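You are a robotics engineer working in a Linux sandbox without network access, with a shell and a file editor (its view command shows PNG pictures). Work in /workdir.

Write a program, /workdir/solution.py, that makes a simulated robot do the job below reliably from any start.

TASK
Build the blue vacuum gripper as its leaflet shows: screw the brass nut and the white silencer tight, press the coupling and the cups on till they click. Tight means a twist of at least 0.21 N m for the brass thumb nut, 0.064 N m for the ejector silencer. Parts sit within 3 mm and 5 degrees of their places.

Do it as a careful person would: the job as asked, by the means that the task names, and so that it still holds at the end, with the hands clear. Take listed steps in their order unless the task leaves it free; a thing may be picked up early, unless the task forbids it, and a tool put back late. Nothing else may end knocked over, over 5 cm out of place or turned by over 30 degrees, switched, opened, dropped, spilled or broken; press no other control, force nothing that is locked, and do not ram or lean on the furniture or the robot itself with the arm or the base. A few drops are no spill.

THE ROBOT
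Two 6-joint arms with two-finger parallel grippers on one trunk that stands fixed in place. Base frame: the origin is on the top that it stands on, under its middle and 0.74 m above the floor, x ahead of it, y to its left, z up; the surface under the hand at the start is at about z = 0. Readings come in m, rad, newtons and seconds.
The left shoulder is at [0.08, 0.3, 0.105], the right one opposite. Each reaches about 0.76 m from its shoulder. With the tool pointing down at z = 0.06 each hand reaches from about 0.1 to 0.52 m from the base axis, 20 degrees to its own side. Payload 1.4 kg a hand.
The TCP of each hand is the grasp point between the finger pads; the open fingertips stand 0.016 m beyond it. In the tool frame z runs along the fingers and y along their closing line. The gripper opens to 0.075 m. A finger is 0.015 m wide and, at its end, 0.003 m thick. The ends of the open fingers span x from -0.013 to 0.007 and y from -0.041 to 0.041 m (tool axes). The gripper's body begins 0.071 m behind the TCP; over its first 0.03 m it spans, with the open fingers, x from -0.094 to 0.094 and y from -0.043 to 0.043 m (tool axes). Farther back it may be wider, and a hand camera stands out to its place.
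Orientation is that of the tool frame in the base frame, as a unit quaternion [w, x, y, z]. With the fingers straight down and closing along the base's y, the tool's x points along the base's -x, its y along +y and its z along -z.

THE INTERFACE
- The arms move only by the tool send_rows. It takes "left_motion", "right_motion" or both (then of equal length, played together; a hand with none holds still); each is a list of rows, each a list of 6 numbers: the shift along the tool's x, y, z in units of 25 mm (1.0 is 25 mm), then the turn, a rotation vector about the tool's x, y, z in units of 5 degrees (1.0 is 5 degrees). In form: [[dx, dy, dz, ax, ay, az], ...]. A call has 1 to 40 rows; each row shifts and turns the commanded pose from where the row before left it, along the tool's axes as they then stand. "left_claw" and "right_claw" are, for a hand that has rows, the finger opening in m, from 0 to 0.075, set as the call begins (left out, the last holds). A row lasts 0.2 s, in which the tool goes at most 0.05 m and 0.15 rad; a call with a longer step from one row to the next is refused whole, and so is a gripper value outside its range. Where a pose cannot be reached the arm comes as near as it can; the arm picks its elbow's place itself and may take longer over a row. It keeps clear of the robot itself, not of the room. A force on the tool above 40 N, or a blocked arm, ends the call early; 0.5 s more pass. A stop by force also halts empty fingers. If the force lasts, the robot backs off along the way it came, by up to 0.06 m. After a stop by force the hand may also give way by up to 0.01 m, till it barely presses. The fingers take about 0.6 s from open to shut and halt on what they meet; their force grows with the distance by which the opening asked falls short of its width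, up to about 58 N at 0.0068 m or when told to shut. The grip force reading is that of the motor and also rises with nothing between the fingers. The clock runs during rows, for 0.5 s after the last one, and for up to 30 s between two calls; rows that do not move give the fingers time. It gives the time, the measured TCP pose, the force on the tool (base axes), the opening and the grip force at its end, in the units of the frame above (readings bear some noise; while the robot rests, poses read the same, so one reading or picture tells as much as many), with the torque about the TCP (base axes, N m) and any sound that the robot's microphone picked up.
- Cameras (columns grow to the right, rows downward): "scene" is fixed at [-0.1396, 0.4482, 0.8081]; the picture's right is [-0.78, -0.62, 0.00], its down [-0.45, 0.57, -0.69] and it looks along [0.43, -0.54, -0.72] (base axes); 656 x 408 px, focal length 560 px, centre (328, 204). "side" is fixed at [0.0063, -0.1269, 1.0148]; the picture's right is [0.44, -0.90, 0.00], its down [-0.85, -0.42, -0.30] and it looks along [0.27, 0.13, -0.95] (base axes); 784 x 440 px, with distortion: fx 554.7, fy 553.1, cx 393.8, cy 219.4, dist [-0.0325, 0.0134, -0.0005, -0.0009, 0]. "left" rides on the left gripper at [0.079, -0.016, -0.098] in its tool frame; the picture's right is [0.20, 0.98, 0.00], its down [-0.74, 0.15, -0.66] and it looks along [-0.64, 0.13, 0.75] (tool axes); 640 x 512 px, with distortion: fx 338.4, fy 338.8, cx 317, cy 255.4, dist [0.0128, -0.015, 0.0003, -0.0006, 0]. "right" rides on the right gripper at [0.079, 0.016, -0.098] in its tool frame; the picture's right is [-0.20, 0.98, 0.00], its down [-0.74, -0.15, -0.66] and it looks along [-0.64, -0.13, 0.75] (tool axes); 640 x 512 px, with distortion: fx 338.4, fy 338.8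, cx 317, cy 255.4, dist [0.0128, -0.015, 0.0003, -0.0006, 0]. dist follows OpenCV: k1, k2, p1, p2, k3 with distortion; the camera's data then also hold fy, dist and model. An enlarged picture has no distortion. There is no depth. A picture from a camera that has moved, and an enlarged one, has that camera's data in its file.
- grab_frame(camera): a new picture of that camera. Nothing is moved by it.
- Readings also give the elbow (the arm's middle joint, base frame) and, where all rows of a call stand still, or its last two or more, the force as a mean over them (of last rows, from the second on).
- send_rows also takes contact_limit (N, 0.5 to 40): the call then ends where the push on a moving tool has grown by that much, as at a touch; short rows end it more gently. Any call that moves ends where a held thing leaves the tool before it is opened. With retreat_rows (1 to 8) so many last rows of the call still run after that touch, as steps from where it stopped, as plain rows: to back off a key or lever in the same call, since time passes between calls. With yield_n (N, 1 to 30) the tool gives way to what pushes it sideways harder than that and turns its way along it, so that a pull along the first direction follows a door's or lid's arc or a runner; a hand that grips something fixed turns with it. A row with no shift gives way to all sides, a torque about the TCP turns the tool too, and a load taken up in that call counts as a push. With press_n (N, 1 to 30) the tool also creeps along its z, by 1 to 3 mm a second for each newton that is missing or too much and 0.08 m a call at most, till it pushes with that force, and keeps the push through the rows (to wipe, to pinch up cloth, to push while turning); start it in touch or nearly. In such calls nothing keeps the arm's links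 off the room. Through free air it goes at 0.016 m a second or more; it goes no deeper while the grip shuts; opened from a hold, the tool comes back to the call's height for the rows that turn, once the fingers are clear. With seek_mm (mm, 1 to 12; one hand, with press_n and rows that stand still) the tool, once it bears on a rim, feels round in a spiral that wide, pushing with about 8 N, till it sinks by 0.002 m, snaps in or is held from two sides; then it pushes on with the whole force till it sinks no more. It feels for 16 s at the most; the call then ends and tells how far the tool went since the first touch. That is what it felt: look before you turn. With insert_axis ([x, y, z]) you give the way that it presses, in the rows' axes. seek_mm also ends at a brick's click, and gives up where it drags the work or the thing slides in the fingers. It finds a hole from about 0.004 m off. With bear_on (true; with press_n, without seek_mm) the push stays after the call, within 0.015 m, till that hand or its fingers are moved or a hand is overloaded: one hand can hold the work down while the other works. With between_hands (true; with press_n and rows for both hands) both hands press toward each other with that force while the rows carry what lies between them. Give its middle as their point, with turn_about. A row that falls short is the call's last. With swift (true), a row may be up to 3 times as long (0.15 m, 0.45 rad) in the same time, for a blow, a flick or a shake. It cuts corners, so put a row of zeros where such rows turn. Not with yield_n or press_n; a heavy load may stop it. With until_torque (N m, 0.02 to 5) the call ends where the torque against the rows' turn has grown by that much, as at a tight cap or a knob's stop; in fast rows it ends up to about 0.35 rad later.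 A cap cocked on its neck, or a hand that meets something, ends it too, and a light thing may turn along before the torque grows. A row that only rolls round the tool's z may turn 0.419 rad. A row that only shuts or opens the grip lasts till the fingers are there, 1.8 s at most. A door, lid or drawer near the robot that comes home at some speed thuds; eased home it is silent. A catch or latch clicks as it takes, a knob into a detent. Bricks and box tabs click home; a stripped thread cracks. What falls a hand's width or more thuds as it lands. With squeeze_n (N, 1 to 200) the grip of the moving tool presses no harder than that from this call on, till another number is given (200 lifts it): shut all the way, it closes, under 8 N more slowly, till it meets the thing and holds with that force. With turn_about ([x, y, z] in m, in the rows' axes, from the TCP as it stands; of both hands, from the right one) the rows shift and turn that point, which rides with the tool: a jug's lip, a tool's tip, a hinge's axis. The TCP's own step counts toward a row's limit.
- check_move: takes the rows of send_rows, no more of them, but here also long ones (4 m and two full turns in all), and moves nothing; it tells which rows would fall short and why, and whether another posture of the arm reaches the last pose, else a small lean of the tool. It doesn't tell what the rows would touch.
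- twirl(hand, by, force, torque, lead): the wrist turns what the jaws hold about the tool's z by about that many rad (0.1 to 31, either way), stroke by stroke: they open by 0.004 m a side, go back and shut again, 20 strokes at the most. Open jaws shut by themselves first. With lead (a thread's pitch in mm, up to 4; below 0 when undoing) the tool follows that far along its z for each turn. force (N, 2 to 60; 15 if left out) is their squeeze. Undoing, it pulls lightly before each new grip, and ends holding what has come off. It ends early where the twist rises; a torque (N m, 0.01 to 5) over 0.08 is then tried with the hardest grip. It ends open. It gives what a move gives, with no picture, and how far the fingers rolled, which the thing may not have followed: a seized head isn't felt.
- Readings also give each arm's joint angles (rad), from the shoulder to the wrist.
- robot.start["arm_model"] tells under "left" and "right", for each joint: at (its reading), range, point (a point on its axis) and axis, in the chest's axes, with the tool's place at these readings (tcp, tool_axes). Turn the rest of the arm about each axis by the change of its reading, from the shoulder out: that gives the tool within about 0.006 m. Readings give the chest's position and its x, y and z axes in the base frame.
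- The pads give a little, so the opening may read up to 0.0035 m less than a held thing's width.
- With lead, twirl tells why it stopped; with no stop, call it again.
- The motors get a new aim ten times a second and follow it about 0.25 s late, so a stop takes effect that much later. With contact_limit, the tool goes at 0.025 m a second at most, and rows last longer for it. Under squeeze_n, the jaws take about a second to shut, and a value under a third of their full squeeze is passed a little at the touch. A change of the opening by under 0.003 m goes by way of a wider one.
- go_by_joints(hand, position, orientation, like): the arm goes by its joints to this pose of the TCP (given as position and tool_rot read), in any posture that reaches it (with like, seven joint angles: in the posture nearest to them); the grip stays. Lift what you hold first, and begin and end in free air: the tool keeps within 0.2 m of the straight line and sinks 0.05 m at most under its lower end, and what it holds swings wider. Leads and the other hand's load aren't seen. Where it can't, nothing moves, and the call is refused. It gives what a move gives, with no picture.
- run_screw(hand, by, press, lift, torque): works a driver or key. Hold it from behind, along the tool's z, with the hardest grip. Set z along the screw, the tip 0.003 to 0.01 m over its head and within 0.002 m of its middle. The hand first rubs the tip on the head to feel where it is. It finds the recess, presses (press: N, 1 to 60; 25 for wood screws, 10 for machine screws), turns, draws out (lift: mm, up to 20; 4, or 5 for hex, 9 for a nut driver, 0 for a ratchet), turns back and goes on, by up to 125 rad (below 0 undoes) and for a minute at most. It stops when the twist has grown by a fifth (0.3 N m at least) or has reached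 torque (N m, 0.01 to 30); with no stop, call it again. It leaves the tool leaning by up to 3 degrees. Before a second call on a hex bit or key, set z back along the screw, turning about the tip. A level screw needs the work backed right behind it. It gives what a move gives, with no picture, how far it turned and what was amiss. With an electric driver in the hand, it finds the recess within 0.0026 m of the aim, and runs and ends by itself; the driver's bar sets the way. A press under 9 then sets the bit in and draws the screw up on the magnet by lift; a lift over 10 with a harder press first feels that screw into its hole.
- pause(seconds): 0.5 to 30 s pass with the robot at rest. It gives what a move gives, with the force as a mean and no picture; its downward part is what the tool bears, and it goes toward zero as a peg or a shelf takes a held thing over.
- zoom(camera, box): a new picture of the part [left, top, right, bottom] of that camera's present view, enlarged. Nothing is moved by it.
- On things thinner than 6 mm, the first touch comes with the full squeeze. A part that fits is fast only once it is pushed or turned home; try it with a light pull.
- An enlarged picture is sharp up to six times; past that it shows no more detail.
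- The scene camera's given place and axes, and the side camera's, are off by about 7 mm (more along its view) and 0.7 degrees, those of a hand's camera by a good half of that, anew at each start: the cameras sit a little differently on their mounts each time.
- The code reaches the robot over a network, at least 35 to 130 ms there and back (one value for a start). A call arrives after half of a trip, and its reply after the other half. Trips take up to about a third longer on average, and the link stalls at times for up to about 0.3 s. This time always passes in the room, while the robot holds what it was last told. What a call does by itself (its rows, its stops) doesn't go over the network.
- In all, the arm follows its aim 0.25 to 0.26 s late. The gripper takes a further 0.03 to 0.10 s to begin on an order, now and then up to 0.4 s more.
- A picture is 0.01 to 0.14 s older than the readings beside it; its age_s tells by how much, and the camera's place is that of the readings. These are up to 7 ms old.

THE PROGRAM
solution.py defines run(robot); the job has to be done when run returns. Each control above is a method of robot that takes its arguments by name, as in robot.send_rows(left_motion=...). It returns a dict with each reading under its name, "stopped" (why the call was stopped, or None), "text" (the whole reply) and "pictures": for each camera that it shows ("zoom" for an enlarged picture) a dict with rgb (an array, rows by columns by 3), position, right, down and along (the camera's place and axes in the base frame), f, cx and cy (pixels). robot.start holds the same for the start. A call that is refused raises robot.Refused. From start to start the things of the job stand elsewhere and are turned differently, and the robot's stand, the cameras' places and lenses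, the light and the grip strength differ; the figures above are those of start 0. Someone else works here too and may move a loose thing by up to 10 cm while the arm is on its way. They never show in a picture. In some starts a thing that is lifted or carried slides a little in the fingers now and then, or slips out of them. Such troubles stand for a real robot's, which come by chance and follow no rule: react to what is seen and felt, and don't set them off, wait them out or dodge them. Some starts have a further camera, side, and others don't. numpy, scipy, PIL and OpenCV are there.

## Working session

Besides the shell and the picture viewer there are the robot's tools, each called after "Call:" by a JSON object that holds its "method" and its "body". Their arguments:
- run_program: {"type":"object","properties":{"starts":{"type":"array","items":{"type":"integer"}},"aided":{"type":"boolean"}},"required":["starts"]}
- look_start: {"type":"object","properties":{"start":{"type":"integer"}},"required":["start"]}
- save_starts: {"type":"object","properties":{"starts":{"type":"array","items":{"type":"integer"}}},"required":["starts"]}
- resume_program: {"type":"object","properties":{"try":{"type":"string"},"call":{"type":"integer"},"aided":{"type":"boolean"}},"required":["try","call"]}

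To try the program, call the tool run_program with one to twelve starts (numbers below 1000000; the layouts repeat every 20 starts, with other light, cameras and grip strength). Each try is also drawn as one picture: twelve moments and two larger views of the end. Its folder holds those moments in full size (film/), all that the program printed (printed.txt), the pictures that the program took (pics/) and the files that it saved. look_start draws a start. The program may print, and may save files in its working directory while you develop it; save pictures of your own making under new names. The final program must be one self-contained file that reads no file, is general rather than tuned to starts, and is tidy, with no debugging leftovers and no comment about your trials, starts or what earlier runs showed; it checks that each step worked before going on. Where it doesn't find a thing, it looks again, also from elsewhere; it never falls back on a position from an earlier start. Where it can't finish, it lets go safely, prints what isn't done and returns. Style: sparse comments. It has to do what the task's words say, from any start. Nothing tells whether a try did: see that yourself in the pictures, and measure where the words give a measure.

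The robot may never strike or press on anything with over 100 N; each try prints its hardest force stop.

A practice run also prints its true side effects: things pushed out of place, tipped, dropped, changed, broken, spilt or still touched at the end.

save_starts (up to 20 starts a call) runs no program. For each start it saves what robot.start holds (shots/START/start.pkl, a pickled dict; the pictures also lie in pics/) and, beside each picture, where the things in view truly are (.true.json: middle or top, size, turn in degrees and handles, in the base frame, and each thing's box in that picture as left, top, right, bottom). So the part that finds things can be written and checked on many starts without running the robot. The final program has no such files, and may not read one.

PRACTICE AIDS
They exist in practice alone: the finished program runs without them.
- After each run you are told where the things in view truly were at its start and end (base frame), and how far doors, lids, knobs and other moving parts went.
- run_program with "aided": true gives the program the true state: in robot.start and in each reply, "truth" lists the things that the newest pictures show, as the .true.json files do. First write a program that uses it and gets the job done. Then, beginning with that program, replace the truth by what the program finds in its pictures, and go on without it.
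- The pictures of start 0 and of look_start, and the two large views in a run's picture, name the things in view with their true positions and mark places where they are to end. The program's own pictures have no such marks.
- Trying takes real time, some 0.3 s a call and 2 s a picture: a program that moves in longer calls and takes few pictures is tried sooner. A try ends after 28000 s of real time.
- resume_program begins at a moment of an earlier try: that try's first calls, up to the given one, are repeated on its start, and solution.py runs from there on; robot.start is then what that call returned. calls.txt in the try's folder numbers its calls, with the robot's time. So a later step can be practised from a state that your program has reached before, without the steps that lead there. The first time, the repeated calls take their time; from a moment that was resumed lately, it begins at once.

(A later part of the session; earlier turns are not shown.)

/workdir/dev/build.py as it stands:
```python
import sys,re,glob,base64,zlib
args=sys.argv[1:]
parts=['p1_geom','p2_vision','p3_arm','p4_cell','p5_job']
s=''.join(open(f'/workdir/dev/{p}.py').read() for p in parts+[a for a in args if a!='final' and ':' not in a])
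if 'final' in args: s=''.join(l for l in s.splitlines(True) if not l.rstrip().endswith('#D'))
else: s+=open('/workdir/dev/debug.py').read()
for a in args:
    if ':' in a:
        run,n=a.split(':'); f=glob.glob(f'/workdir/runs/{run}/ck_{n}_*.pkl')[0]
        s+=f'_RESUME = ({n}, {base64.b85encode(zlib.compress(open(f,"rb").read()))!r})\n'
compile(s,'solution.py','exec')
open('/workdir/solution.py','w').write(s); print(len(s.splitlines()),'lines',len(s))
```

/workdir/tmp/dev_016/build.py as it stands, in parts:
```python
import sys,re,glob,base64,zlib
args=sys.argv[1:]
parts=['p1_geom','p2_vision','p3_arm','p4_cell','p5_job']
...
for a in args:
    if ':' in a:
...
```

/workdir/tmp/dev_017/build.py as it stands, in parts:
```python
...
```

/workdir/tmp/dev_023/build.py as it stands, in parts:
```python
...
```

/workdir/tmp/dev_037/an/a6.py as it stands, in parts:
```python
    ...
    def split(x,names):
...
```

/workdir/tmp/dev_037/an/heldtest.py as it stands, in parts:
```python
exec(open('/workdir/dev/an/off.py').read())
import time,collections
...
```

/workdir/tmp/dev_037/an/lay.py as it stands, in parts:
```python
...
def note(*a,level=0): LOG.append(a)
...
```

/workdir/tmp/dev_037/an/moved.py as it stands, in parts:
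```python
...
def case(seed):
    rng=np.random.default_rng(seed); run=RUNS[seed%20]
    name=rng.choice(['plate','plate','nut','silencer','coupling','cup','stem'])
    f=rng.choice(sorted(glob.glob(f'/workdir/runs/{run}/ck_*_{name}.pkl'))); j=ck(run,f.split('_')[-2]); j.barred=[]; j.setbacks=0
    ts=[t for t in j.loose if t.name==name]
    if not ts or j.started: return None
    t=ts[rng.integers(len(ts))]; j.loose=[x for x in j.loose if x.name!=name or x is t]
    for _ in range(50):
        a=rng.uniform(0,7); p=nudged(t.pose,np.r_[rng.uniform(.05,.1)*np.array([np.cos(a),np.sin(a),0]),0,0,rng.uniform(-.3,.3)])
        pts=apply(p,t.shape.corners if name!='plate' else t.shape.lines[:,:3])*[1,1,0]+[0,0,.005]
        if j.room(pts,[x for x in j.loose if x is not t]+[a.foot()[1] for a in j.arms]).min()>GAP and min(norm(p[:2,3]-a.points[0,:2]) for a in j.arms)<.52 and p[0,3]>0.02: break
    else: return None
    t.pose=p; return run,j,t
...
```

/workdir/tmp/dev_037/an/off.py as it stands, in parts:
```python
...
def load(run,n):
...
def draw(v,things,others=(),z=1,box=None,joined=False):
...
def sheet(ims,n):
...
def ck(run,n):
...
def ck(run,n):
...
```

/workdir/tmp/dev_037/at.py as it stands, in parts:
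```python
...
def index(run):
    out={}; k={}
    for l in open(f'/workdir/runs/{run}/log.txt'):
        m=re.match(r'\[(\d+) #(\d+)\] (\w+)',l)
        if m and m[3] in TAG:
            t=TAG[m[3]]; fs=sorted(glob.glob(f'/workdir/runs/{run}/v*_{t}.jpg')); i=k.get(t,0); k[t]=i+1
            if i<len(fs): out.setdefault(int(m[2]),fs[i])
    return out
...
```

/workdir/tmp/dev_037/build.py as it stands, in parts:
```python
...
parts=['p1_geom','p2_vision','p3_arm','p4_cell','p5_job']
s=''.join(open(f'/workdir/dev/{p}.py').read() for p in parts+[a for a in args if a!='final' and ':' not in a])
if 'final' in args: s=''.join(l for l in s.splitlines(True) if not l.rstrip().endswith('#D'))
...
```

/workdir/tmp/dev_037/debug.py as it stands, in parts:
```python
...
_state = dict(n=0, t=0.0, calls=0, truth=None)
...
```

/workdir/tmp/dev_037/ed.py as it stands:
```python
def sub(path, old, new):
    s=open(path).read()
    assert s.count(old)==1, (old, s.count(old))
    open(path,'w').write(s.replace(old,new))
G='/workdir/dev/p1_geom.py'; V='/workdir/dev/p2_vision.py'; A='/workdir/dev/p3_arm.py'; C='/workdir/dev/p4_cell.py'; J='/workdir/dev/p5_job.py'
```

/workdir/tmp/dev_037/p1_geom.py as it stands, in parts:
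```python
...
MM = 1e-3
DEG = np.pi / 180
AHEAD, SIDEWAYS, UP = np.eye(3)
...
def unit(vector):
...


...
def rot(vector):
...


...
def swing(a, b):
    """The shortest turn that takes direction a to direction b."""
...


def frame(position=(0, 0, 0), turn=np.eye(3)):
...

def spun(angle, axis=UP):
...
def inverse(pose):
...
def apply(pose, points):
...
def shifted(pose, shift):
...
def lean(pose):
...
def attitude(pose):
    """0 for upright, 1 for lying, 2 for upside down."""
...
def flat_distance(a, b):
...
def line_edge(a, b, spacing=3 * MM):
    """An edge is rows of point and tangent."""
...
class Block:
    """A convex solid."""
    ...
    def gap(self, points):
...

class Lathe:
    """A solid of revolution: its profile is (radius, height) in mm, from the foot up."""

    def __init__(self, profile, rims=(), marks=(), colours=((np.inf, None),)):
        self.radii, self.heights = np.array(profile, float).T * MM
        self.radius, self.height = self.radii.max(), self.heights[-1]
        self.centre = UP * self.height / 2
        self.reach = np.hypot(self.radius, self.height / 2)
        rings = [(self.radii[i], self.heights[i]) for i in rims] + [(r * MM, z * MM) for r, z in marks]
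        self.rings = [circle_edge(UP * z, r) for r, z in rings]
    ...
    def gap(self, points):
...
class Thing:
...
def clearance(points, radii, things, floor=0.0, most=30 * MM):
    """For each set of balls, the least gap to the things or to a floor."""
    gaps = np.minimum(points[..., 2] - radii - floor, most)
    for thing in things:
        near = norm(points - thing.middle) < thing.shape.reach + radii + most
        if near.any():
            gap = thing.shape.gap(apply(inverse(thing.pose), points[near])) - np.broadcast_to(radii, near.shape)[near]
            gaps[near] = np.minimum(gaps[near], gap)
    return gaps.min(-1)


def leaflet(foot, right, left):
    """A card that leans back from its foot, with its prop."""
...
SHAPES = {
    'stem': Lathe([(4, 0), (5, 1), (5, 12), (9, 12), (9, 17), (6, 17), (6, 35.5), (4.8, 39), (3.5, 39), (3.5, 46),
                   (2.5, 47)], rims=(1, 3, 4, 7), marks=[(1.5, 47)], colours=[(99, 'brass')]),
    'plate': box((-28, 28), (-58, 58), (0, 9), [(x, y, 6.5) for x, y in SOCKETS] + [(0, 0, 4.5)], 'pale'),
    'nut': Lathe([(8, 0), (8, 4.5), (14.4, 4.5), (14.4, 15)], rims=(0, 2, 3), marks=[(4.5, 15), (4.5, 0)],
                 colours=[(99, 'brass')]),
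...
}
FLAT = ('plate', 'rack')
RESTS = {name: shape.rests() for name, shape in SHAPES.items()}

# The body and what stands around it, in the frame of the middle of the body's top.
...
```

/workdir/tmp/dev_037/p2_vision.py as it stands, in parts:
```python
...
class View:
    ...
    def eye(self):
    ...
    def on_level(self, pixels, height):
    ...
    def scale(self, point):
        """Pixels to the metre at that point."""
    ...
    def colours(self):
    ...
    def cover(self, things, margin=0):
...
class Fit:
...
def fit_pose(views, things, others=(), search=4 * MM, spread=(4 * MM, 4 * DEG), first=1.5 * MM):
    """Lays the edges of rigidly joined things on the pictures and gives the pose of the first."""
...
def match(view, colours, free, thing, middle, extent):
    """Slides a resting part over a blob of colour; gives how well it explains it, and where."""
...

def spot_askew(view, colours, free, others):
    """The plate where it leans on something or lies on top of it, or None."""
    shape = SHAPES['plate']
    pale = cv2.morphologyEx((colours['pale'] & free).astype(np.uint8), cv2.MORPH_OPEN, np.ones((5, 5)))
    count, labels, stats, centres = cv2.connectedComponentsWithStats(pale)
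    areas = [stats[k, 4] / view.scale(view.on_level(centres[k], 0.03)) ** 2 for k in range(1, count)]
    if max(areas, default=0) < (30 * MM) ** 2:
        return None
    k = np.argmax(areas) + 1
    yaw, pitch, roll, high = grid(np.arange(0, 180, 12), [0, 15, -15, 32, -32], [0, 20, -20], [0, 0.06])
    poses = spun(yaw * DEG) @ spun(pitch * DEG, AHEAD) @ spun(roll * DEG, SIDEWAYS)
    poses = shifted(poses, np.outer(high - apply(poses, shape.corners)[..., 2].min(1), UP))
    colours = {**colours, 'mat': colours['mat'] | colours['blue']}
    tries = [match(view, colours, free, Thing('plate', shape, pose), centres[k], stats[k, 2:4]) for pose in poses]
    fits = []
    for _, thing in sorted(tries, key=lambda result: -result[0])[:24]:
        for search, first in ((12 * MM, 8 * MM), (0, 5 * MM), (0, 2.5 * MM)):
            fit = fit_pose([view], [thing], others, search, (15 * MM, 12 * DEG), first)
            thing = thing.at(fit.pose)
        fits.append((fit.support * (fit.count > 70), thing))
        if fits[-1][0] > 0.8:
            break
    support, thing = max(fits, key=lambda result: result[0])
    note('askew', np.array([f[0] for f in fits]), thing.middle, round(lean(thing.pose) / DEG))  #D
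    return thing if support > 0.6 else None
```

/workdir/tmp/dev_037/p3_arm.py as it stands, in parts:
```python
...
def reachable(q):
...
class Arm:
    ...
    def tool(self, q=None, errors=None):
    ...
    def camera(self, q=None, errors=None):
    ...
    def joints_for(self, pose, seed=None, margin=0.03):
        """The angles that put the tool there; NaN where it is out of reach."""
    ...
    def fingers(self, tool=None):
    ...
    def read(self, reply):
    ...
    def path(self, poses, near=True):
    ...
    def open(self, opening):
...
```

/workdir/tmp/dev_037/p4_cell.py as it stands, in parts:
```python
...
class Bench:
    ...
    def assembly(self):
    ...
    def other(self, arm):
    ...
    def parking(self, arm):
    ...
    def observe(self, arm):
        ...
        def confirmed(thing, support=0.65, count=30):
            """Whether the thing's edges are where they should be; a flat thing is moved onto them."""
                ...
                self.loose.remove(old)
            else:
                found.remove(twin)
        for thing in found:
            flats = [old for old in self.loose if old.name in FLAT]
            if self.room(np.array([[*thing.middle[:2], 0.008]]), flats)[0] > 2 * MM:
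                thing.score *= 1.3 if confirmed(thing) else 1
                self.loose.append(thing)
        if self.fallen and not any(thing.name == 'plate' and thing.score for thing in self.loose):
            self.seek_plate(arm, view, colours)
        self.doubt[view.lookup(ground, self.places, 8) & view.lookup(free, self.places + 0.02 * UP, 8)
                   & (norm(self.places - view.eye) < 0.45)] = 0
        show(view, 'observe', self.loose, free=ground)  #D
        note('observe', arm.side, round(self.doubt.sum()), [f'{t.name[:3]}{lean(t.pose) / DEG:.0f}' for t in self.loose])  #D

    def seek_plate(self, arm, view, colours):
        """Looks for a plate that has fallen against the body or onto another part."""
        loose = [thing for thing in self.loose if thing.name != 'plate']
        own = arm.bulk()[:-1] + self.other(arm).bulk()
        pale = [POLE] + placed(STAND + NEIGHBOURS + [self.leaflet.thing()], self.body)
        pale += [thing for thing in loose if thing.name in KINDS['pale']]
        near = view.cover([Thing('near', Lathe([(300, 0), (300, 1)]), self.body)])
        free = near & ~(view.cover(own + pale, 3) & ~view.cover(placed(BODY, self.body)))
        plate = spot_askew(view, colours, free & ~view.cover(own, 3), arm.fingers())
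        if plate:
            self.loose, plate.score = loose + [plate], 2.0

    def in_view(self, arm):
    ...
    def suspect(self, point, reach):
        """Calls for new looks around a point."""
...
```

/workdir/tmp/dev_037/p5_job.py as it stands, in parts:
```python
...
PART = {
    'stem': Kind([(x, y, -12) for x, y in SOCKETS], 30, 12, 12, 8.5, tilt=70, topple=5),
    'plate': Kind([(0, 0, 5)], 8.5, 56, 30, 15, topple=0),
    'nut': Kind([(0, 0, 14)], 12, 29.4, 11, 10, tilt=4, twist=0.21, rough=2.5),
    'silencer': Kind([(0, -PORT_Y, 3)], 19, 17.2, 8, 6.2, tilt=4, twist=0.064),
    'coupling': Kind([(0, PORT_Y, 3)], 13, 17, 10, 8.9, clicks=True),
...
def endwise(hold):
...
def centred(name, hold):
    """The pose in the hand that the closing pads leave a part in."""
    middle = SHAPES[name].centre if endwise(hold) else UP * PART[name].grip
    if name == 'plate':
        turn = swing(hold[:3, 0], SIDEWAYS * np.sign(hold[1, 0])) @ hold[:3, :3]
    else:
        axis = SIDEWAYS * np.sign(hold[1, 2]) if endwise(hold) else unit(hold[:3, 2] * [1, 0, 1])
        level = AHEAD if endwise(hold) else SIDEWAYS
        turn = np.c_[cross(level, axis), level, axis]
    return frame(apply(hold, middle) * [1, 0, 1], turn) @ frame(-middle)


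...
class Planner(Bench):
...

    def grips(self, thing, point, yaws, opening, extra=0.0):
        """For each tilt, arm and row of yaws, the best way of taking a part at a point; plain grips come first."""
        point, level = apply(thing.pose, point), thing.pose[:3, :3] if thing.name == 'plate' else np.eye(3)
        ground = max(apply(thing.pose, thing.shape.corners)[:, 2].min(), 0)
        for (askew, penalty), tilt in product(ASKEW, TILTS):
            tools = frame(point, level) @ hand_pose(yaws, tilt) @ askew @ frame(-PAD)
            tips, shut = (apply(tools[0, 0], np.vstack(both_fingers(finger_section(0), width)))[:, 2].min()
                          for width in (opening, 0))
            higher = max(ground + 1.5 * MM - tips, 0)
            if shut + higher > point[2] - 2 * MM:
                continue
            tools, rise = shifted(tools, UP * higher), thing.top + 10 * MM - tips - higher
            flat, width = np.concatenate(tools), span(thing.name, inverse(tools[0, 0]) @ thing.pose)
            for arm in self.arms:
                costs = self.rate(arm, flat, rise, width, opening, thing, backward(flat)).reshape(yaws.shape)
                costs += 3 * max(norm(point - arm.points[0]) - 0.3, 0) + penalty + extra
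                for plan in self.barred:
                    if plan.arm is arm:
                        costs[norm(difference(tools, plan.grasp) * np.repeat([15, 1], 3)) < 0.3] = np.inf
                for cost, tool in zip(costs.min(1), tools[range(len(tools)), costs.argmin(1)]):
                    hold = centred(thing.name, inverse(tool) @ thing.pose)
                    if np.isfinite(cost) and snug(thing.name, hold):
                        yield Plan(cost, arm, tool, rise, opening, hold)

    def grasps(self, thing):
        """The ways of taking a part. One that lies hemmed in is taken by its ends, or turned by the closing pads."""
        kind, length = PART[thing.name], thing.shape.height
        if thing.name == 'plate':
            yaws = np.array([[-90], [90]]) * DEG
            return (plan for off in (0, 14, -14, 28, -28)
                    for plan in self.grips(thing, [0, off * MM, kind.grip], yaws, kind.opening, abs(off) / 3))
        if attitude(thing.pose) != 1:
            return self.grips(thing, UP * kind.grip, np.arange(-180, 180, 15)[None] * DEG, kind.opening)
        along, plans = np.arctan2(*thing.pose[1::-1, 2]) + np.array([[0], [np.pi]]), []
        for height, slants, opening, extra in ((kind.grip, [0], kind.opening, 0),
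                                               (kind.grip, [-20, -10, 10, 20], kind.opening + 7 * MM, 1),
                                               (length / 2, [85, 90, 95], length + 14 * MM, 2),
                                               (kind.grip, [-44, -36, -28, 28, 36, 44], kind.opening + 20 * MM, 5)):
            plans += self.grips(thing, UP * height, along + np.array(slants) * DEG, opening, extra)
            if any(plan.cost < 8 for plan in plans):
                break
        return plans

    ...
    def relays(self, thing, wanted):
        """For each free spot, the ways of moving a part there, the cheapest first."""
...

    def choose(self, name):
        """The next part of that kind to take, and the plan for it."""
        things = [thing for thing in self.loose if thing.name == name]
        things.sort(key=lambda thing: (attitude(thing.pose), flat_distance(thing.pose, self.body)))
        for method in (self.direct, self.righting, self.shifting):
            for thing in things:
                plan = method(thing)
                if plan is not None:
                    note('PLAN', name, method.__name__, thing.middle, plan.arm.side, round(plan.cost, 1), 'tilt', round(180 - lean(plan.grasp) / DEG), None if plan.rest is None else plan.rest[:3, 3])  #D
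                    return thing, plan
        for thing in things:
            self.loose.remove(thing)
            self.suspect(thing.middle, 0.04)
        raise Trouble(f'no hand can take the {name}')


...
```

```bash
cd /workdir && python - <<'E'
exec(open('/workdir/dev/ed.py').read())
sub(G,'''FLAT = ('plate', 'rack')
''','''FLAT = ('plate', 'rack')
FALLEN_PLATE = all_round(SHAPES['plate'])
''')
sub(G,'''class Lathe:
''','''def all_round(block):
    """The box with the edges of all its sides."""
    uprights = [line_edge(a, b) for a, b in zip(block.corners[:4], block.corners[4:])]
    return Block(block.corners, np.vstack([block.lines, block.lines * [1, 1, 0, 1, 1, 1], *uprights]))


class Lathe:
''')
s=open(V).read()
i=s.index('def spot_askew')
s=s[:i]+'''def spot_askew(view, pale, others):
    """The plate where it leans on something or stands on its edge, or None. Only what faces up is pale."""
    opened = cv2.morphologyEx(pale.astype(np.uint8), cv2.MORPH_OPEN, np.ones((3, 3)))
    count, labels, stats, centres = cv2.connectedComponentsWithStats(opened)
    areas = [stats[k, 4] / view.scale(view.on_level(centres[k], 0.04)) ** 2 for k in range(1, count)]
    if max(areas, default=0) < (18 * MM) ** 2:
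        return None
    k = np.argmax(areas) + 1
    x, y = np.linalg.eigh(np.cov(view.on_level(np.argwhere(labels == k)[:, ::-1], 0.04)[:, :2].T))[1][:, 0]
    fits = []
    for pitch, roll in product((0, 20, -20), (90, 75, -75, 60, -60, 40, -40, 20, -20, 0)):
        pose = spun(np.arctan2(y, x)) @ spun(pitch * DEG, AHEAD) @ spun(roll * DEG, SIDEWAYS)
        corners = apply(pose, FALLEN_PLATE.corners)
        face = corners[np.argsort(corners @ pose[:3, 0] * roll)[:4] if abs(roll) > 45 else slice(4)].mean(0)
        pose = shifted(pose, view.on_level(centres[k], face[2] - corners[:, 2].min()) - face)
        for search, first in ((15 * MM, 8 * MM), (0, 5 * MM), (0, 2.5 * MM)):
            fit = fit_pose([view], [Thing('plate', FALLEN_PLATE, pose)], others, search, (15 * MM, 12 * DEG), first)
            pose = fit.pose
        fits.append(fit)
        if fit.support > 0.8 and fit.count > 120:
            break
    fit = max(fits, key=lambda fit: fit.support * (fit.count > 90))
    note('askew', np.array([f.support for f in fits]), fit.count, fit.pose[:3, 3], round(lean(fit.pose) / DEG))  #D
    _state['askew'] = fit  #D
    return Thing('plate', FALLEN_PLATE, fit.pose, 2.0) if fit.support > 0.6 and fit.count > 90 else None
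'''
open(V,'w').write(s)
sub(C,'''        plate = spot_askew(view, colours, free & ~view.cover(own, 3), arm.fingers())
        if plate:
            self.loose, plate.score = loose + [plate], 2.0
''','''        plate = spot_askew(view, colours['pale'] & free & ~view.cover(own, 3), arm.fingers() + self.assembly())
        if plate:
            self.loose = loose + [plate]
''')
E
python dev/build.py
cat > dev/an/askew.py <<'E'
exec(open('/workdir/dev/an/off.py').read())
import re,time
sys.path.insert(0,'/workdir/dev')
from at import index
ims=[]
for run,t0 in [a.split(':') for a in sys.argv[1:]]:
    ix=index(run); cks=sorted(int(f.split('/')[-1].split('_')[1]) for f in glob.glob(f'/workdir/runs/{run}/ck_*'))
    t0,t1=map(int,t0.split('-'))
    j=ck(run,max(c for c in cks if c<t0))
    for c,f in sorted(ix.items()):
        if not t0<=c<=t1 or 'observe' not in f: continue
        v=load(run,int(f.split('/')[-1][1:4]))[0]
        opts=[]
        side=[l.split()[3] for l in open(f'/workdir/runs/{run}/log.txt') if re.match(rf'\[\d+ #{c}\] observe',l)][0]
        arm=[a for a in j.arms if a.side==side][0]
        q=arm.joints_for(v.pose@inverse(inverse(arm.tool())@arm.camera()),margin=-0.1)
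        if not reachable(q): continue
        arm.motor,arm.drag,arm.width=q,np.zeros(6),0.075
        o=j.other(arm); o.motor=j.parking(o)
        j.loose=[t for t in j.loose if t.name!='plate']
        _state['askew']=None; t=time.time()
        col=v.colours()
        j.seek_plate(arm,v,col)
        fit=_state['askew']
        got=any(t.name=='plate' for t in j.loose)
        if fit is not None:
            th=Thing('plate',FALLEN_PLATE,fit.pose)
            print(run,c,got,round(fit.support,2),fit.count,(th.middle*1e3).round(),round(lean(fit.pose)/DEG),'low',round(apply(fit.pose,FALLEN_PLATE.corners)[:,2].min()*1e3),round(time.time()-t,1))
            im=draw(v,[th],arm.fingers()+j.assembly(),2,400)
            cv2.putText(im,f'{c} {fit.support:.2f}',(4,24),0,.8,(255,0,255),2); ims.append(cv2.resize(im,(400,400)))
        else: print(run,c,'-')
sheet(ims,5)
E
python dev/an/askew.py 035_start332:167-330 035_start337:134-270 035_start320:174-200 | grep -v ' -$'
```

```text
2140 lines 110085
035_start332 173 True 0.74 137 [ 290. -231.   45.] 89 low 0 2.8
035_start332 175 False 0.51 153 [ 313. -212.   30.] 59 low 0 4.1
035_start332 180 True 0.92 296 [ 326. -204.   34.] 35 low 11 0.9
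035_start332 184 True 0.96 246 [ 310. -198.   25.] 75 low -5 0.3
035_start332 186 True 0.79 241 [ 304. -202.   45.] 56 low 18 3.2
035_start332 188 False 0.59 122 [ 304. -196.   44.] 57 low 18 4.0
035_start332 193 True 0.77 191 [ 346. -259.   10.] 28 low -8 5.3
035_start332 198 True 0.6 104 [ 319. -199.   29.] 57 low 2 2.1
035_start332 200 False 0.6 135 [ 312. -197.   37.] 56 low 11 2.1
035_start332 202 False 0.55 137 [ 326. -162.   29.] 67 low -1 1.8
035_start332 204 True 0.69 136 [ 287. -231.   31.] 68 low 0 2.5
035_start332 206 True 0.88 151 [ 317. -200.   28.] 59 low 1 0.4
035_start332 209 True 0.77 150 [ 315. -195.   30.] 58 low 3 4.9
035_start332 213 True 0.98 235 [ 311. -197.   24.] 75 low -5 0.3
035_start332 215 False 0.56 158 [ 311. -201.   34.] 59 low 7 3.0
035_start332 217 True 0.93 190 [ 313. -188.   36.] 67 low 9 0.2
035_start332 219 True 0.66 198 [ 308. -207.   31.] 70 low 1 4.0
035_start332 221 False 0.1 5 [ 309. -146.   26.] 90 low -2 2.1
035_start332 223 True 0.69 128 [ 315. -251.   36.] 86 low -13 2.6
035_start332 227 False 0.17 33 [ 326. -165.   28.] 92 low -2 2.5
035_start332 229 True 0.98 252 [ 311. -195.   40.] 58 low 13 0.6
035_start332 238 True 0.84 122 [ 318. -118.   29.] 66 low -17 3.8
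035_start332 241 True 0.94 165 [ 301. -223.   34.] 64 low 4 1.1
035_start332 247 True 0.89 233 [ 312. -191.   36.] 66 low 8 0.3
035_start332 256 True 0.73 125 [ 315. -201.   28.] 58 low 0 5.2
035_start332 259 False 0.5 31 [ 307. -188.   25.] 91 low -4 1.8
035_start332 261 True 0.64 118 [ 308. -190.   40.] 57 low 13 4.0
035_start332 266 True 0.76 170 [ 317. -198.   29.] 59 low 2 4.5
035_start332 271 True 0.98 256 [ 312. -200.   38.] 58 low 11 0.5
035_start332 275 False 0.76 42 [ 314. -166.   21.] 87 low -10 1.6
035_start332 281 True 0.71 132 [ 334. -181.   34.] 35 low 13 4.5
035_start332 284 True 0.86 197 [ 312. -187.   17.] 99 low -12 0.1
035_start332 286 True 0.85 244 [ 315. -192.   35.] 58 low 7 0.5
035_start332 288 True 0.75 115 [ 319. -200.   18.] 49 low -6 4.3
035_start332 290 False 0.29 41 [ 305. -181.   25.] 92 low -5 2.5
035_start332 295 False 0.41 42 [ 305. -161.   31.] 98 low 2 4.5
035_start332 308 False 0.12 16 [ 315. -197.   21.] 91 low -8 1.9
035_start332 320 False 0.18 35 [ 328. -167.   40.] 95 low 9 2.4
035_start337 136 True 0.8 240 [ 379. -187.   30.] 90 low 1 0.1
035_start337 138 True 0.66 197 [ 373. -189.   32.] 90 low 3 4.0
035_start337 153 True 0.71 213 [ 374. -189.   32.] 90 low 3 3.5
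035_start337 162 True 0.92 250 [ 379. -188.   29.] 90 low 0 0.2
035_start337 165 True 0.96 162 [ 378. -189.   31.] 84 low 3 0.1
035_start337 171 False 0.24 41 [ 341. -210.   33.] 91 low 2 2.3
035_start337 180 True 1.0 179 [ 376. -183.   33.] 97 low 2 0.1
035_start337 192 True 0.8 236 [ 383. -178.   28.] 75 low -1 2.8
035_start337 208 True 0.81 193 [ 379. -186.   29.] 90 low 1 0.1
035_start337 210 False 0.3 55 [ 355. -190.   28.] 88 low -2 4.3
035_start337 229 True 0.63 112 [ 407. -151.   13.] 47 low -11 2.1
035_start337 233 True 0.91 164 [ 378. -185.   30.] 90 low 1 0.1
035_start337 245 True 0.82 162 [ 489. -159.   60.] 59 low 15 0.9
035_start337 247 True 0.95 230 [ 380. -188.   28.] 90 low 0 0.2
035_start337 252 False 0.28 46 [ 328. -172.   21.] 93 low -11 4.3
035_start320 177 True 0.79 120 [413. -84.  13.] 11 low 3 4.7
035_start320 180 True 0.85 217 [413. -87.  11.] 11 low 1 1.2
035_start320 182 True 0.95 247 [414. -86.  10.] 11 low -1 1.0
035_start320 184 False 0.07 9 [113.   2.  17.] 90 low -13 1.7
035_start320 186 True 0.75 129 [417. -87.   9.] 10 low -1 3.9
035_start320 189 True 0.84 244 [415. -86.  11.] 11 low 1 1.2
```

View /tmp/v.png

```text
read_image /tmp/v.png failed: ret.returncode=1, ret.stderr=b'convert: the picture is 2000x4800 pixels; each side may be at most 4096\n'
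```

```bash
cd /workdir && python -c "
import cv2,numpy as np
a=cv2.imread('/tmp/v.png'); t=[a[r*400:r*400+400,c*400:c*400+400] for r in range(12) for c in range(5)]
s=[t[i] for i in (0,2,3,4,6,13,20,22,38,42,45,50,53,55,58)]
cv2.imwrite('/tmp/v.png',np.vstack([np.hstack(s[k:k+5]) for k in range(0,15,5)]))"
```

```text
(no output)
```

View /tmp/v.png

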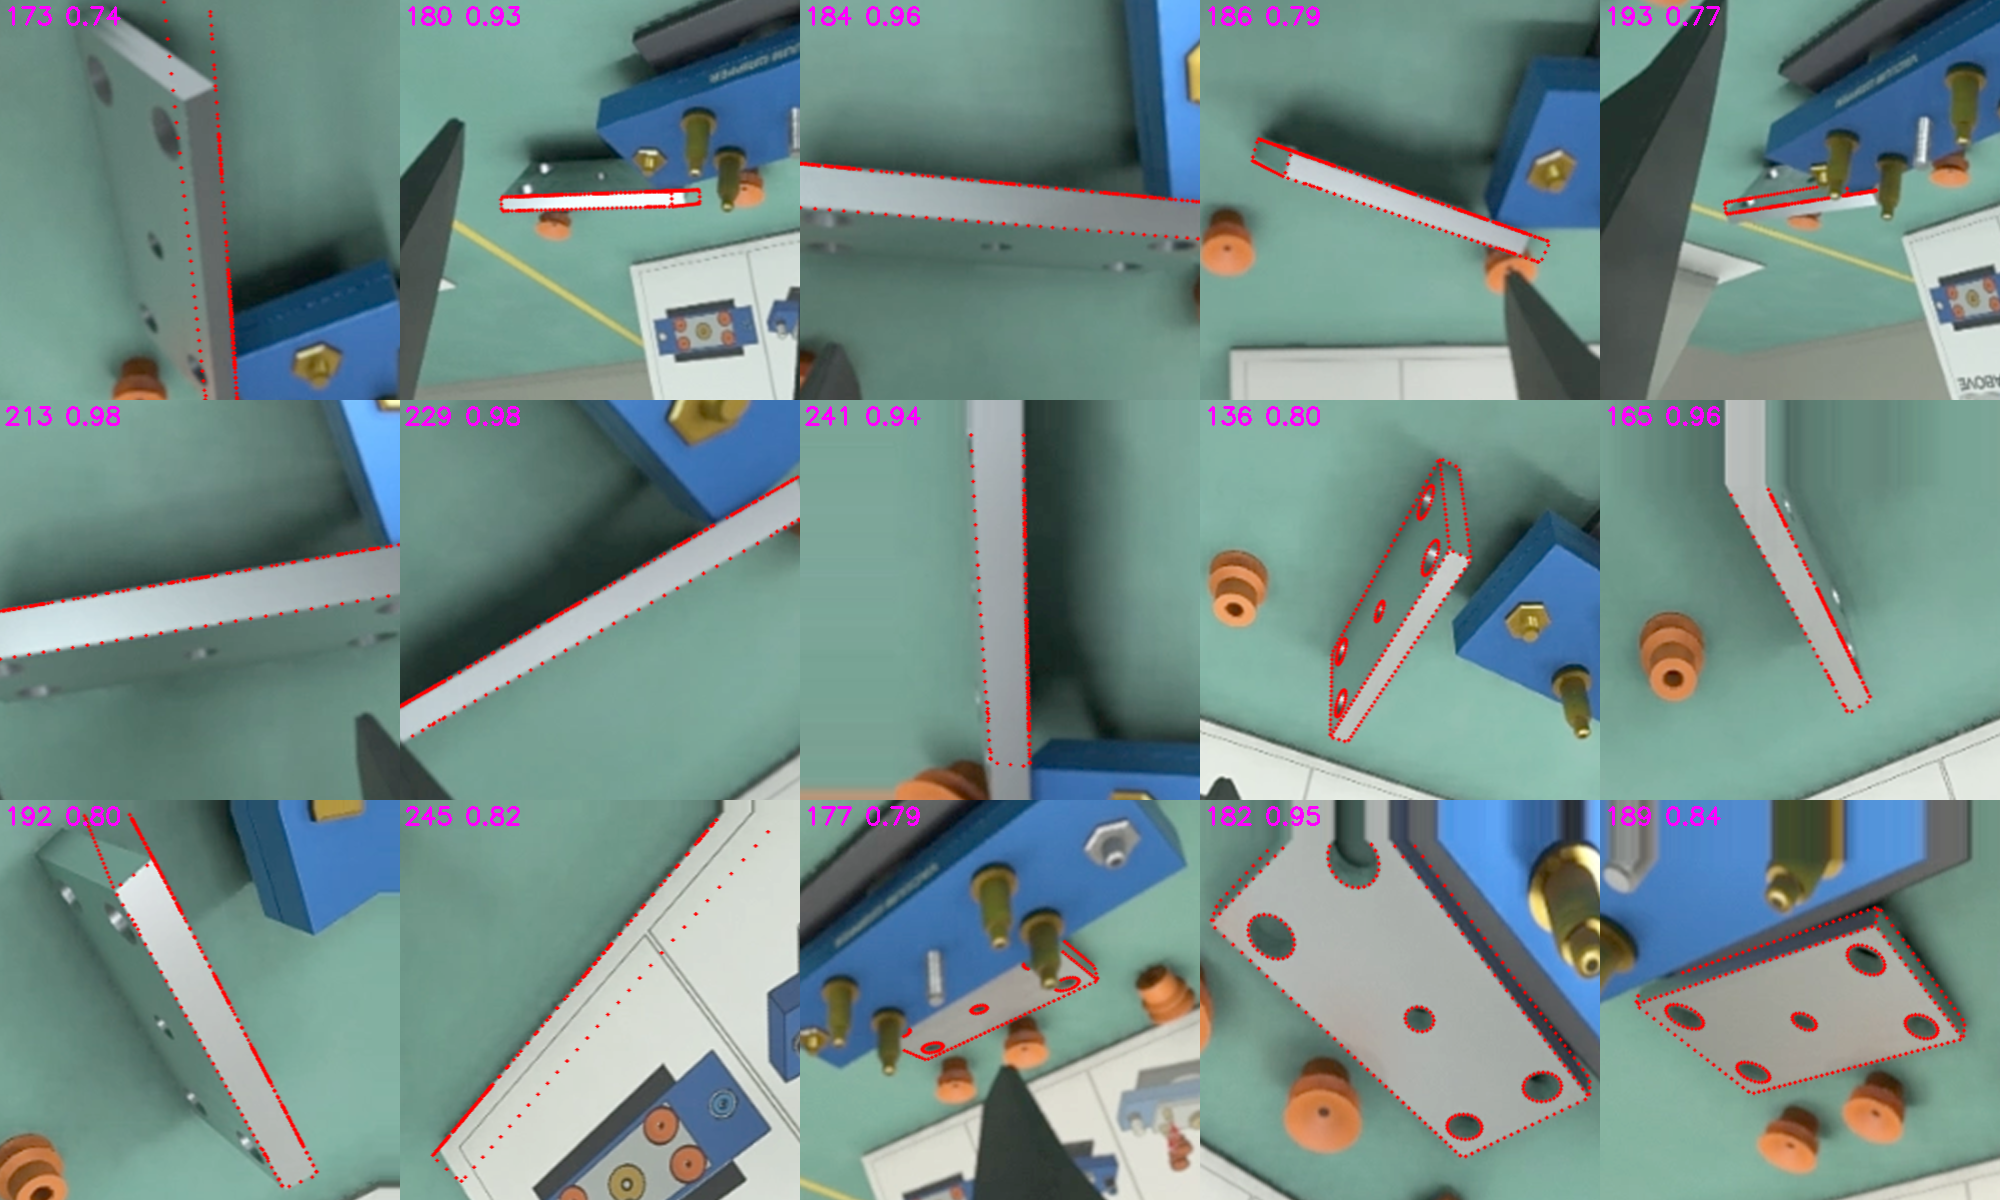

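```bash
cd /workdir && python - <<'E'
exec(open('/workdir/dev/ed.py').read())
s=open(V).read()
i=s.index('        fits.append(fit)\n        if fit.support > 0.8 and fit.count > 120')
s=s[:i]+'''        plate = Thing('plate', FALLEN_PLATE, pose, 2.0)
        facing = abs(unit(view.eye - plate.middle) @ pose[:3, 2]) > 0.35  # edge on, any two lines would do
        fits.append((fit.support * (facing and fit.count > 90), plate))
        if fits[-1][0] > 0.8:
            break
    support, plate = max(fits, key=lambda result: result[0])
    note('askew', np.array([f[0] for f in fits]), plate.middle, round(lean(plate.pose) / DEG))  #D
    _state['askew'] = Fit(plate.pose, support, 0, 0) if support > 0.4 else None  #D
    return plate if support > 0.55 else None
'''
open(V,'w').write(s)
E
python dev/build.py; sed -i 's/^sheet(ims,5)/sheet([cv2.resize(i,(300,300)) for i in ims],7)/' dev/an/askew.py
python dev/an/askew.py 035_start332:167-330 035_start337:134-270 035_start320:174-200 | grep -v ' -$'
```

```text
2142 lines 110246
035_start332 173 False 0.42 0 [ 311. -215.   29.] 58 low 3 2.6
035_start332 175 False 0.51 0 [ 313. -212.   30.] 59 low 0 3.9
035_start332 180 True 0.75 0 [ 314. -196.   30.] 58 low 4 3.9
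035_start332 193 True 0.76 0 [ 317. -199.   29.] 58 low 2 5.3
035_start332 198 True 0.6 0 [ 319. -199.   29.] 57 low 2 2.2
035_start332 206 True 0.88 0 [ 317. -200.   28.] 59 low 1 0.4
035_start332 215 False 0.44 0 [ 325. -196.   -8.] 25 low -24 2.8
035_start332 223 False 0.47 0 [ 314. -214.   35.] 58 low 4 2.6
035_start332 238 True 0.63 0 [ 293. -246.   15.] 32 low -4 4.4
035_start332 247 False 0.46 0 [ 309. -188.    5.] 28 low -16 3.2
035_start332 256 True 0.55 0 [ 300. -186.   27.] 59 low -2 5.2
035_start332 286 False 0.45 0 [ 307. -196.    6.] 35 low -17 2.6
035_start337 138 True 0.66 0 [ 373. -189.   32.] 90 low 3 4.2
035_start337 162 True 0.92 0 [ 379. -188.   29.] 90 low 0 0.2
035_start337 208 True 0.81 0 [ 379. -186.   29.] 90 low 1 0.1
035_start337 233 True 0.91 0 [ 378. -185.   30.] 90 low 1 0.1
035_start337 247 True 0.95 0 [ 380. -188.   28.] 90 low 0 0.2
035_start320 177 True 0.79 0 [413. -84.  13.] 11 low 3 4.3
035_start320 180 True 0.85 0 [413. -87.  11.] 11 low 1 1.2
035_start320 182 True 0.95 0 [414. -86.  10.] 11 low -1 1.0
035_start320 186 True 0.75 0 [417. -87.   9.] 10 low -1 3.8
035_start320 189 True 0.84 0 [415. -86.  11.] 11 low 1 1.2
```

View /tmp/v.png

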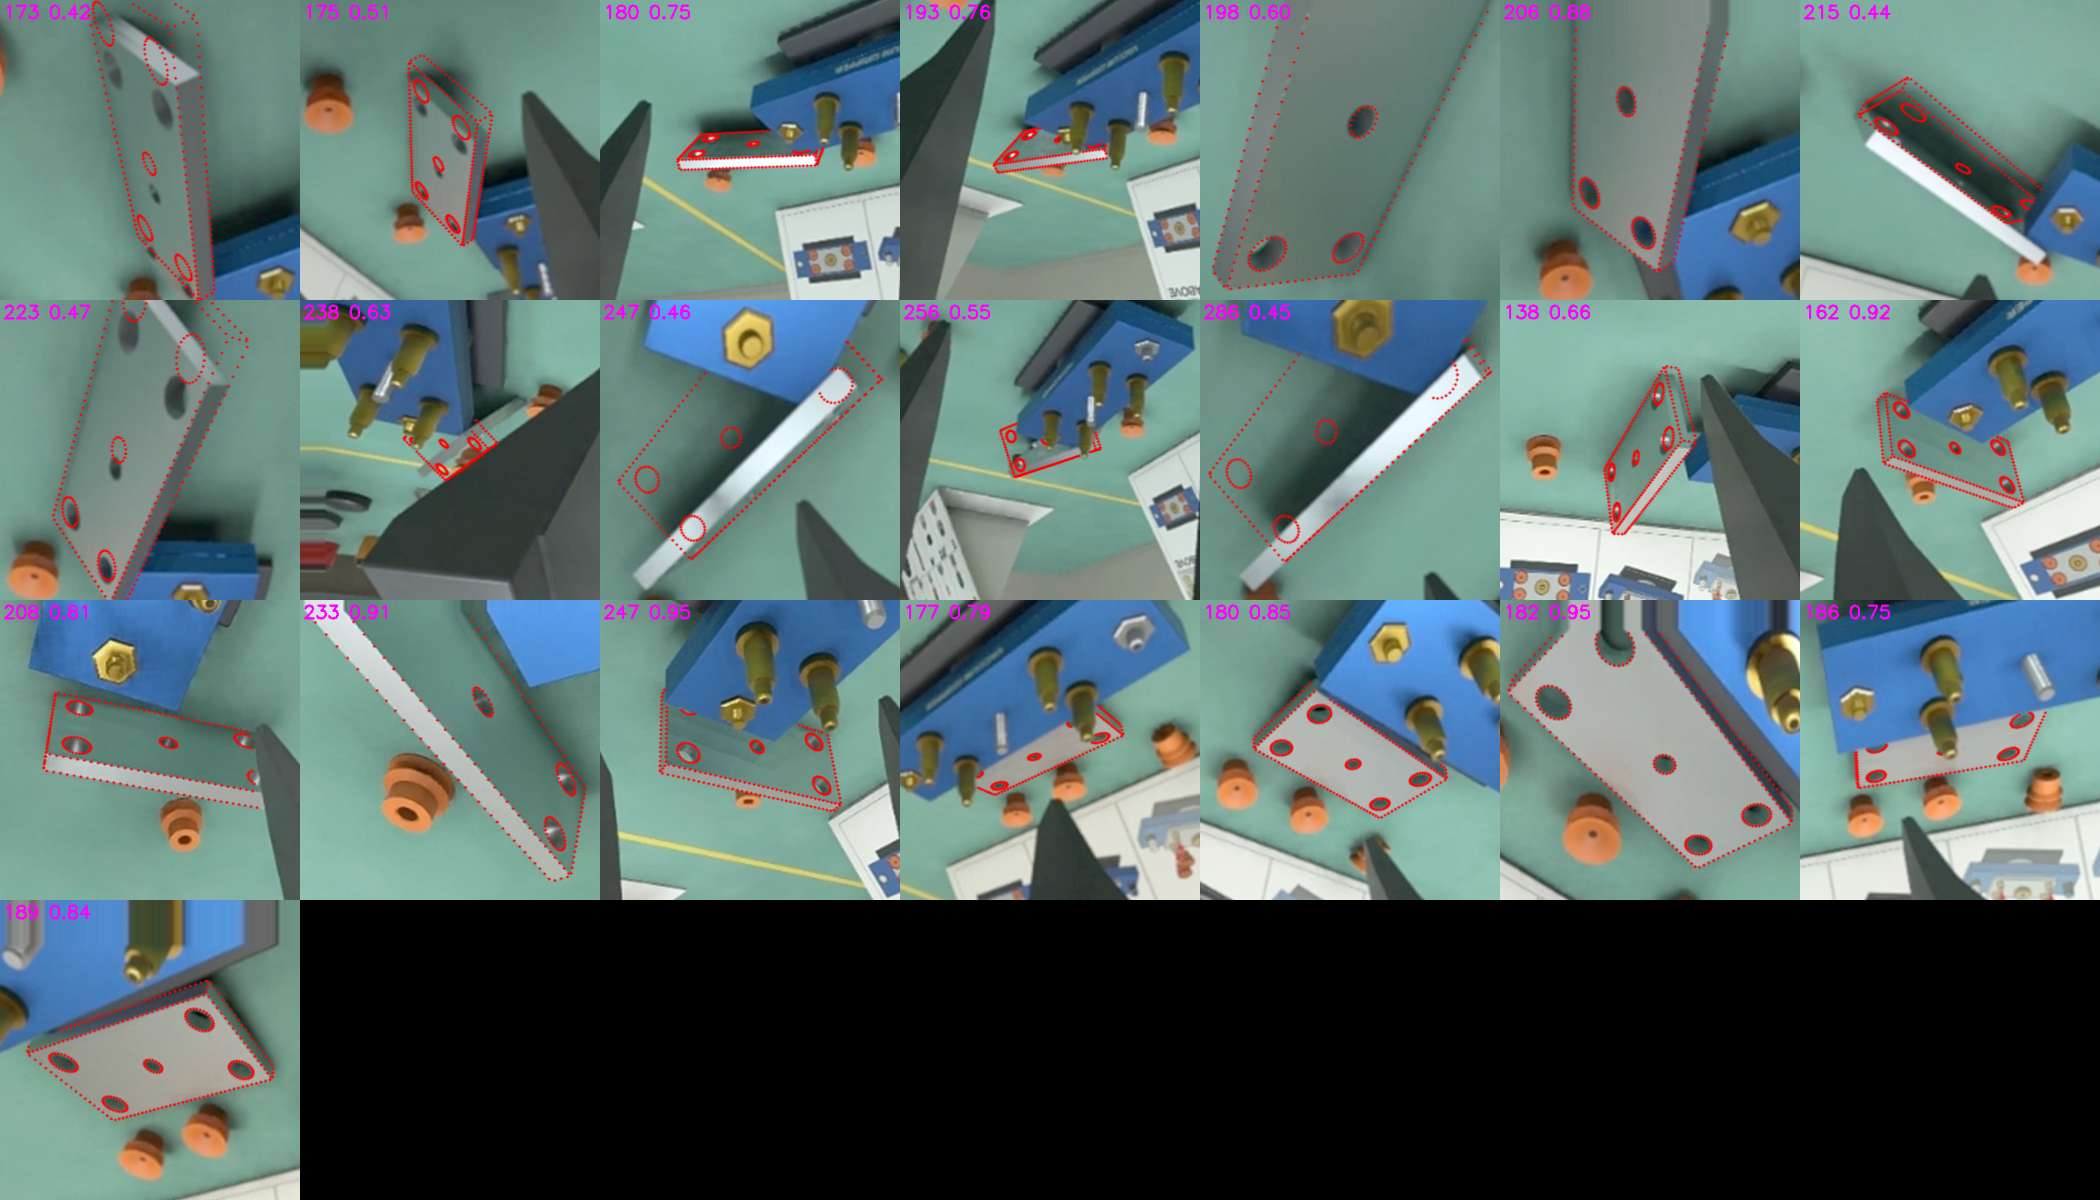

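```bash
cd /workdir && python - <<'E'
exec(open('/workdir/dev/ed.py').read())
s=open(V).read()
i=s.index('    fits = []\n    for pitch, roll in product')
s=s[:i]+'''
    def fitted(pose):
        for search, first in ((15 * MM, 8 * MM), (0, 5 * MM), (0, 2.5 * MM))[len(fits) >= 30:]:
            fit = fit_pose([view], [Thing('plate', FALLEN_PLATE, pose)], others, search, (15 * MM, 12 * DEG), first)
            pose = fit.pose
'''
s=s[:i]+'''
    def fitted(pose, search):
        for first in np.array([8, 5, 2.5]) * MM:
            fit = fit_pose([view], [Thing('plate', FALLEN_PLATE, pose)], others, search, (15 * MM, 12 * DEG), first)
            pose, search = fit.pose, 0
        facing = abs(unit(view.eye - pose[:3, 3]) @ pose[:3, 2]) > 0.3  # edge on, any two lines would do
        return fit.support * (facing and fit.count > 90), pose

    fits = []
    for pitch, roll in product((0, 20, -20), (90, 75, -75, 60, -60, 40, -40, 20, -20, 0)):
        pose = spun(np.arctan2(y, x)) @ spun(pitch * DEG, AHEAD) @ spun(roll * DEG, SIDEWAYS)
        corners = apply(pose, FALLEN_PLATE.corners)
        face = corners[np.argsort(corners @ pose[:3, 0] * roll)[:4] if abs(roll) > 45 else slice(4)].mean(0)
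        fits.append(fitted(shifted(pose, view.on_level(centres[k], face[2] - corners[:, 2].min()) - face), 15 * MM))
        if fits[-1][0] > 0.8:
            break
    pose = max(fits, key=lambda fit: fit[0])[1]
    fits += [fitted(pose @ frame(SIDEWAYS * slide * MM), 0) for slide in (12, -12, 24, -24)]
    support, pose = max(fits, key=lambda fit: fit[0])
    note('askew', round(support, 2), len(fits), pose[:3, 3], round(lean(pose) / DEG))  #D
    _state['askew'] = Fit(pose, support, 0, 0) if support > 0.4 else None  #D
    return Thing('plate', FALLEN_PLATE, pose, 2.0) if support > 0.65 else None
'''
open(V,'w').write(s)
sub(C,'''        if self.fallen and not any(thing.name == 'plate' and thing.score for thing in self.loose):
''','''        if self.fallen and not any(thing.name == 'plate' and confirmed(thing) for thing in self.loose):
''')
sub(J,"30, 15, topple=0)","30, 15, topple=60)")
sub(J,'''        turn = swing(hold[:3, 0], SIDEWAYS * np.sign(hold[1, 0])) @ hold[:3, :3]
''','''        across = hold[:3, 2 if endwise(hold) else 0]
        turn = swing(across, SIDEWAYS * np.sign(across[1])) @ hold[:3, :3]
''')
sub(J,'''    def grips(self, thing, point, yaws, opening, extra=0.0):
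        """For each tilt, arm and row of yaws, the best way of taking a part at a point; plain grips come first."""
        point, level = apply(thing.pose, point), thing.pose[:3, :3] if thing.name == 'plate' else np.eye(3)
''','''    def grips(self, thing, point, yaws, opening, extra=0.0, level=np.eye(3)):
        """For each tilt, arm and row of yaws, the best way of taking a part at a point; plain grips come first."""
        point = apply(thing.pose, point)
''')
sub(J,'''    def grasps(self, thing):
''','''    def plate_grips(self, thing):
        """The ways of taking the plate: across its width, or by its upper edge where it stands steeply."""
        point, opening, level = UP * PART['plate'].grip, PART['plate'].opening, thing.pose[:3, :3]
        if attitude(thing.pose) == 1:
            upper = np.sign(level[2, 0])
            point, opening = thing.shape.centre + upper * 22 * MM * AHEAD, 26 * MM
            level = level @ rot(upper * 90 * DEG * SIDEWAYS)
        for off in np.array([0, 14, -14, 28, -28]) * MM:
            yield from self.grips(thing, point + off * SIDEWAYS, np.c_[[-90, 90]] * DEG, opening, 333 * abs(off), level)

    def grasps(self, thing):
''')
sub(J,'''            yaws = np.array([[-90], [90]]) * DEG
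            return (plan for off in (0, 14, -14, 28, -28)
                    for plan in self.grips(thing, [0, off * MM, kind.grip], yaws, kind.opening, abs(off) / 3))
''','''            return self.plate_grips(thing)
''')
sub(J,'''    def choose(self, name):
''','''    def clearing(self, thing):
        """A neighbour that keeps the hands off a part, and a plan that moves it away; or None."""
        everything = self.loose
        gaps = {other: thing.shape.gap(apply(inverse(thing.pose), other.middle)) for other in everything
                if other is not thing and other.name in PART}
        near = sorted((other for other in gaps if gaps[other] < 0.06), key=gaps.get)
        for count in range(1, len(near) + 1):
            self.loose = [other for other in everything if other not in near[:count]]
            helps, self.loose = any(self.grasps(thing)), everything
            for ways in self.relays(near[count - 1], attitude(near[count - 1].pose)) if helps else []:
                if ways and flat_distance(ways[0].rest, thing.pose) > thing.shape.reach + 0.07:
                    return near[count - 1], ways[0]

    def choose(self, name):
''')
sub(J,'''        for thing in things:
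            self.loose.remove(thing)
            self.suspect(thing.middle, 0.04)
''','''        for thing in things:
            choice = None if any(self.grasps(thing)) else self.clearing(thing)
            if choice:
                note('PLAN', choice[0].name, 'clearing', choice[0].middle, choice[1].arm.side, 'tilt 0', choice[1].rest[:3, 3])  #D
                return choice
        for thing in things:
            self.loose.remove(thing)
            self.suspect(thing.middle, 0.04)
''')
E
python dev/build.py;  python dev/an/askew.py 035_start332:167-230 035_start337:134-200 | grep -v ' -$'
cat > dev/an/edge.py <<'E'
exec(open('/workdir/dev/an/off.py').read())
import time
def note(*a,level=0): print(*[np.round(x,3) if isinstance(x,np.ndarray) else x for x in a])
for run,c,n in (('035_start332',166,206),('035_start337',133,162),('035_start320',173,182)):
    sys.path.insert(0,'/workdir/dev')
    from at import index
    cks=sorted(int(f.split('/')[-1].split('_')[1]) for f in glob.glob(f'/workdir/runs/{run}/ck_*'))
    j=ck(run,max(k for k in cks if k<n)); f=index(run)[n]
    v=load(run,int(f.split('/')[-1][1:4]))[0]
    import re
    side=[l.split()[3] for l in open(f'/workdir/runs/{run}/log.txt') if re.match(rf'\[\d+ #{n}\] observe',l)][0]
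    arm=[a for a in j.arms if a.side==side][0]
    arm.motor,arm.drag,arm.width=arm.joints_for(v.pose@inverse(inverse(arm.tool())@arm.camera()),margin=-0.1),np.zeros(6),0.075
    o=j.other(arm); o.motor=j.parking(o)
    j.seek_plate(arm,v,v.colours())
    for k in range(4):
        t=time.time()
        try: thing,plan=j.choose('plate')
        except Trouble as e: print(e, time.time()-t); break
        print('  t',round(time.time()-t,1), None if plan.release is None else (round(lean(plan.release)/DEG)))
        if plan.release is None: break
        thing.pose=plan.rest
E
python dev/an/edge.py
```

```text
2173 lines 111999
035_start332 173 True 0.88 0 [ 317. -200.   27.] 58 low 1 2.9
035_start332 175 True 0.76 0 [ 318. -200.   27.] 58 low 0 4.4
035_start332 180 True 0.75 0 [ 314. -196.   30.] 58 low 4 4.6
035_start332 184 False 0.45 0 [ 299. -192.   35.] 86 low 6 3.4
035_start332 188 False 0.51 0 [ 288. -191.   53.] 72 low 24 4.2
035_start332 193 True 0.76 0 [ 317. -199.   29.] 58 low 2 6.2
035_start332 198 False 0.6 0 [ 319. -199.   29.] 57 low 2 2.5
035_start332 200 False 0.47 0 [ 285. -201.   49.] 104 low 18 2.5
035_start332 206 True 0.88 0 [ 317. -200.   28.] 59 low 1 0.7
035_start332 209 True 0.77 0 [ 315. -195.   30.] 58 low 3 5.4
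035_start332 213 False 0.45 0 [ 307. -173.   33.] 86 low 5 3.3
035_start332 215 False 0.45 0 [ 331. -184.   -9.] 24 low -28 3.3
035_start332 223 True 0.85 0 [ 317. -201.   27.] 59 low 1 3.1
035_start337 136 True 0.8 0 [ 379. -187.   30.] 90 low 1 0.4
035_start337 138 True 0.87 0 [ 380. -187.   30.] 89 low 1 4.7
035_start337 162 True 0.92 0 [ 379. -188.   29.] 90 low 0 0.6
askew 0.89 9 [ 0.3 -0.2  0. ] 59
PLAN plate righting [ 0.3 -0.2  0. ] left 19.9 tilt 33 [0.1 0.1 0. ]
  t 12.1 60
PLAN plate direct [0.1 0.1 0. ] right 7.0 tilt 0 None
  t 0.1 None
askew 0.92 5 [ 0.4 -0.2  0. ] 90
PLAN plate righting [ 0.4 -0.2  0. ] right 17.2 tilt 1 [0.1 0.1 0. ]
  t 7.7 60
PLAN plate direct [0.1 0.1 0. ] right 6.7 tilt 0 None
  t 0.2 None
askew 0.95 14 [ 0.4 -0.1  0. ] 11
PLAN plate direct [ 0.4 -0.1  0. ] right 21.6 tilt 23 None
  t 2.2 None
```

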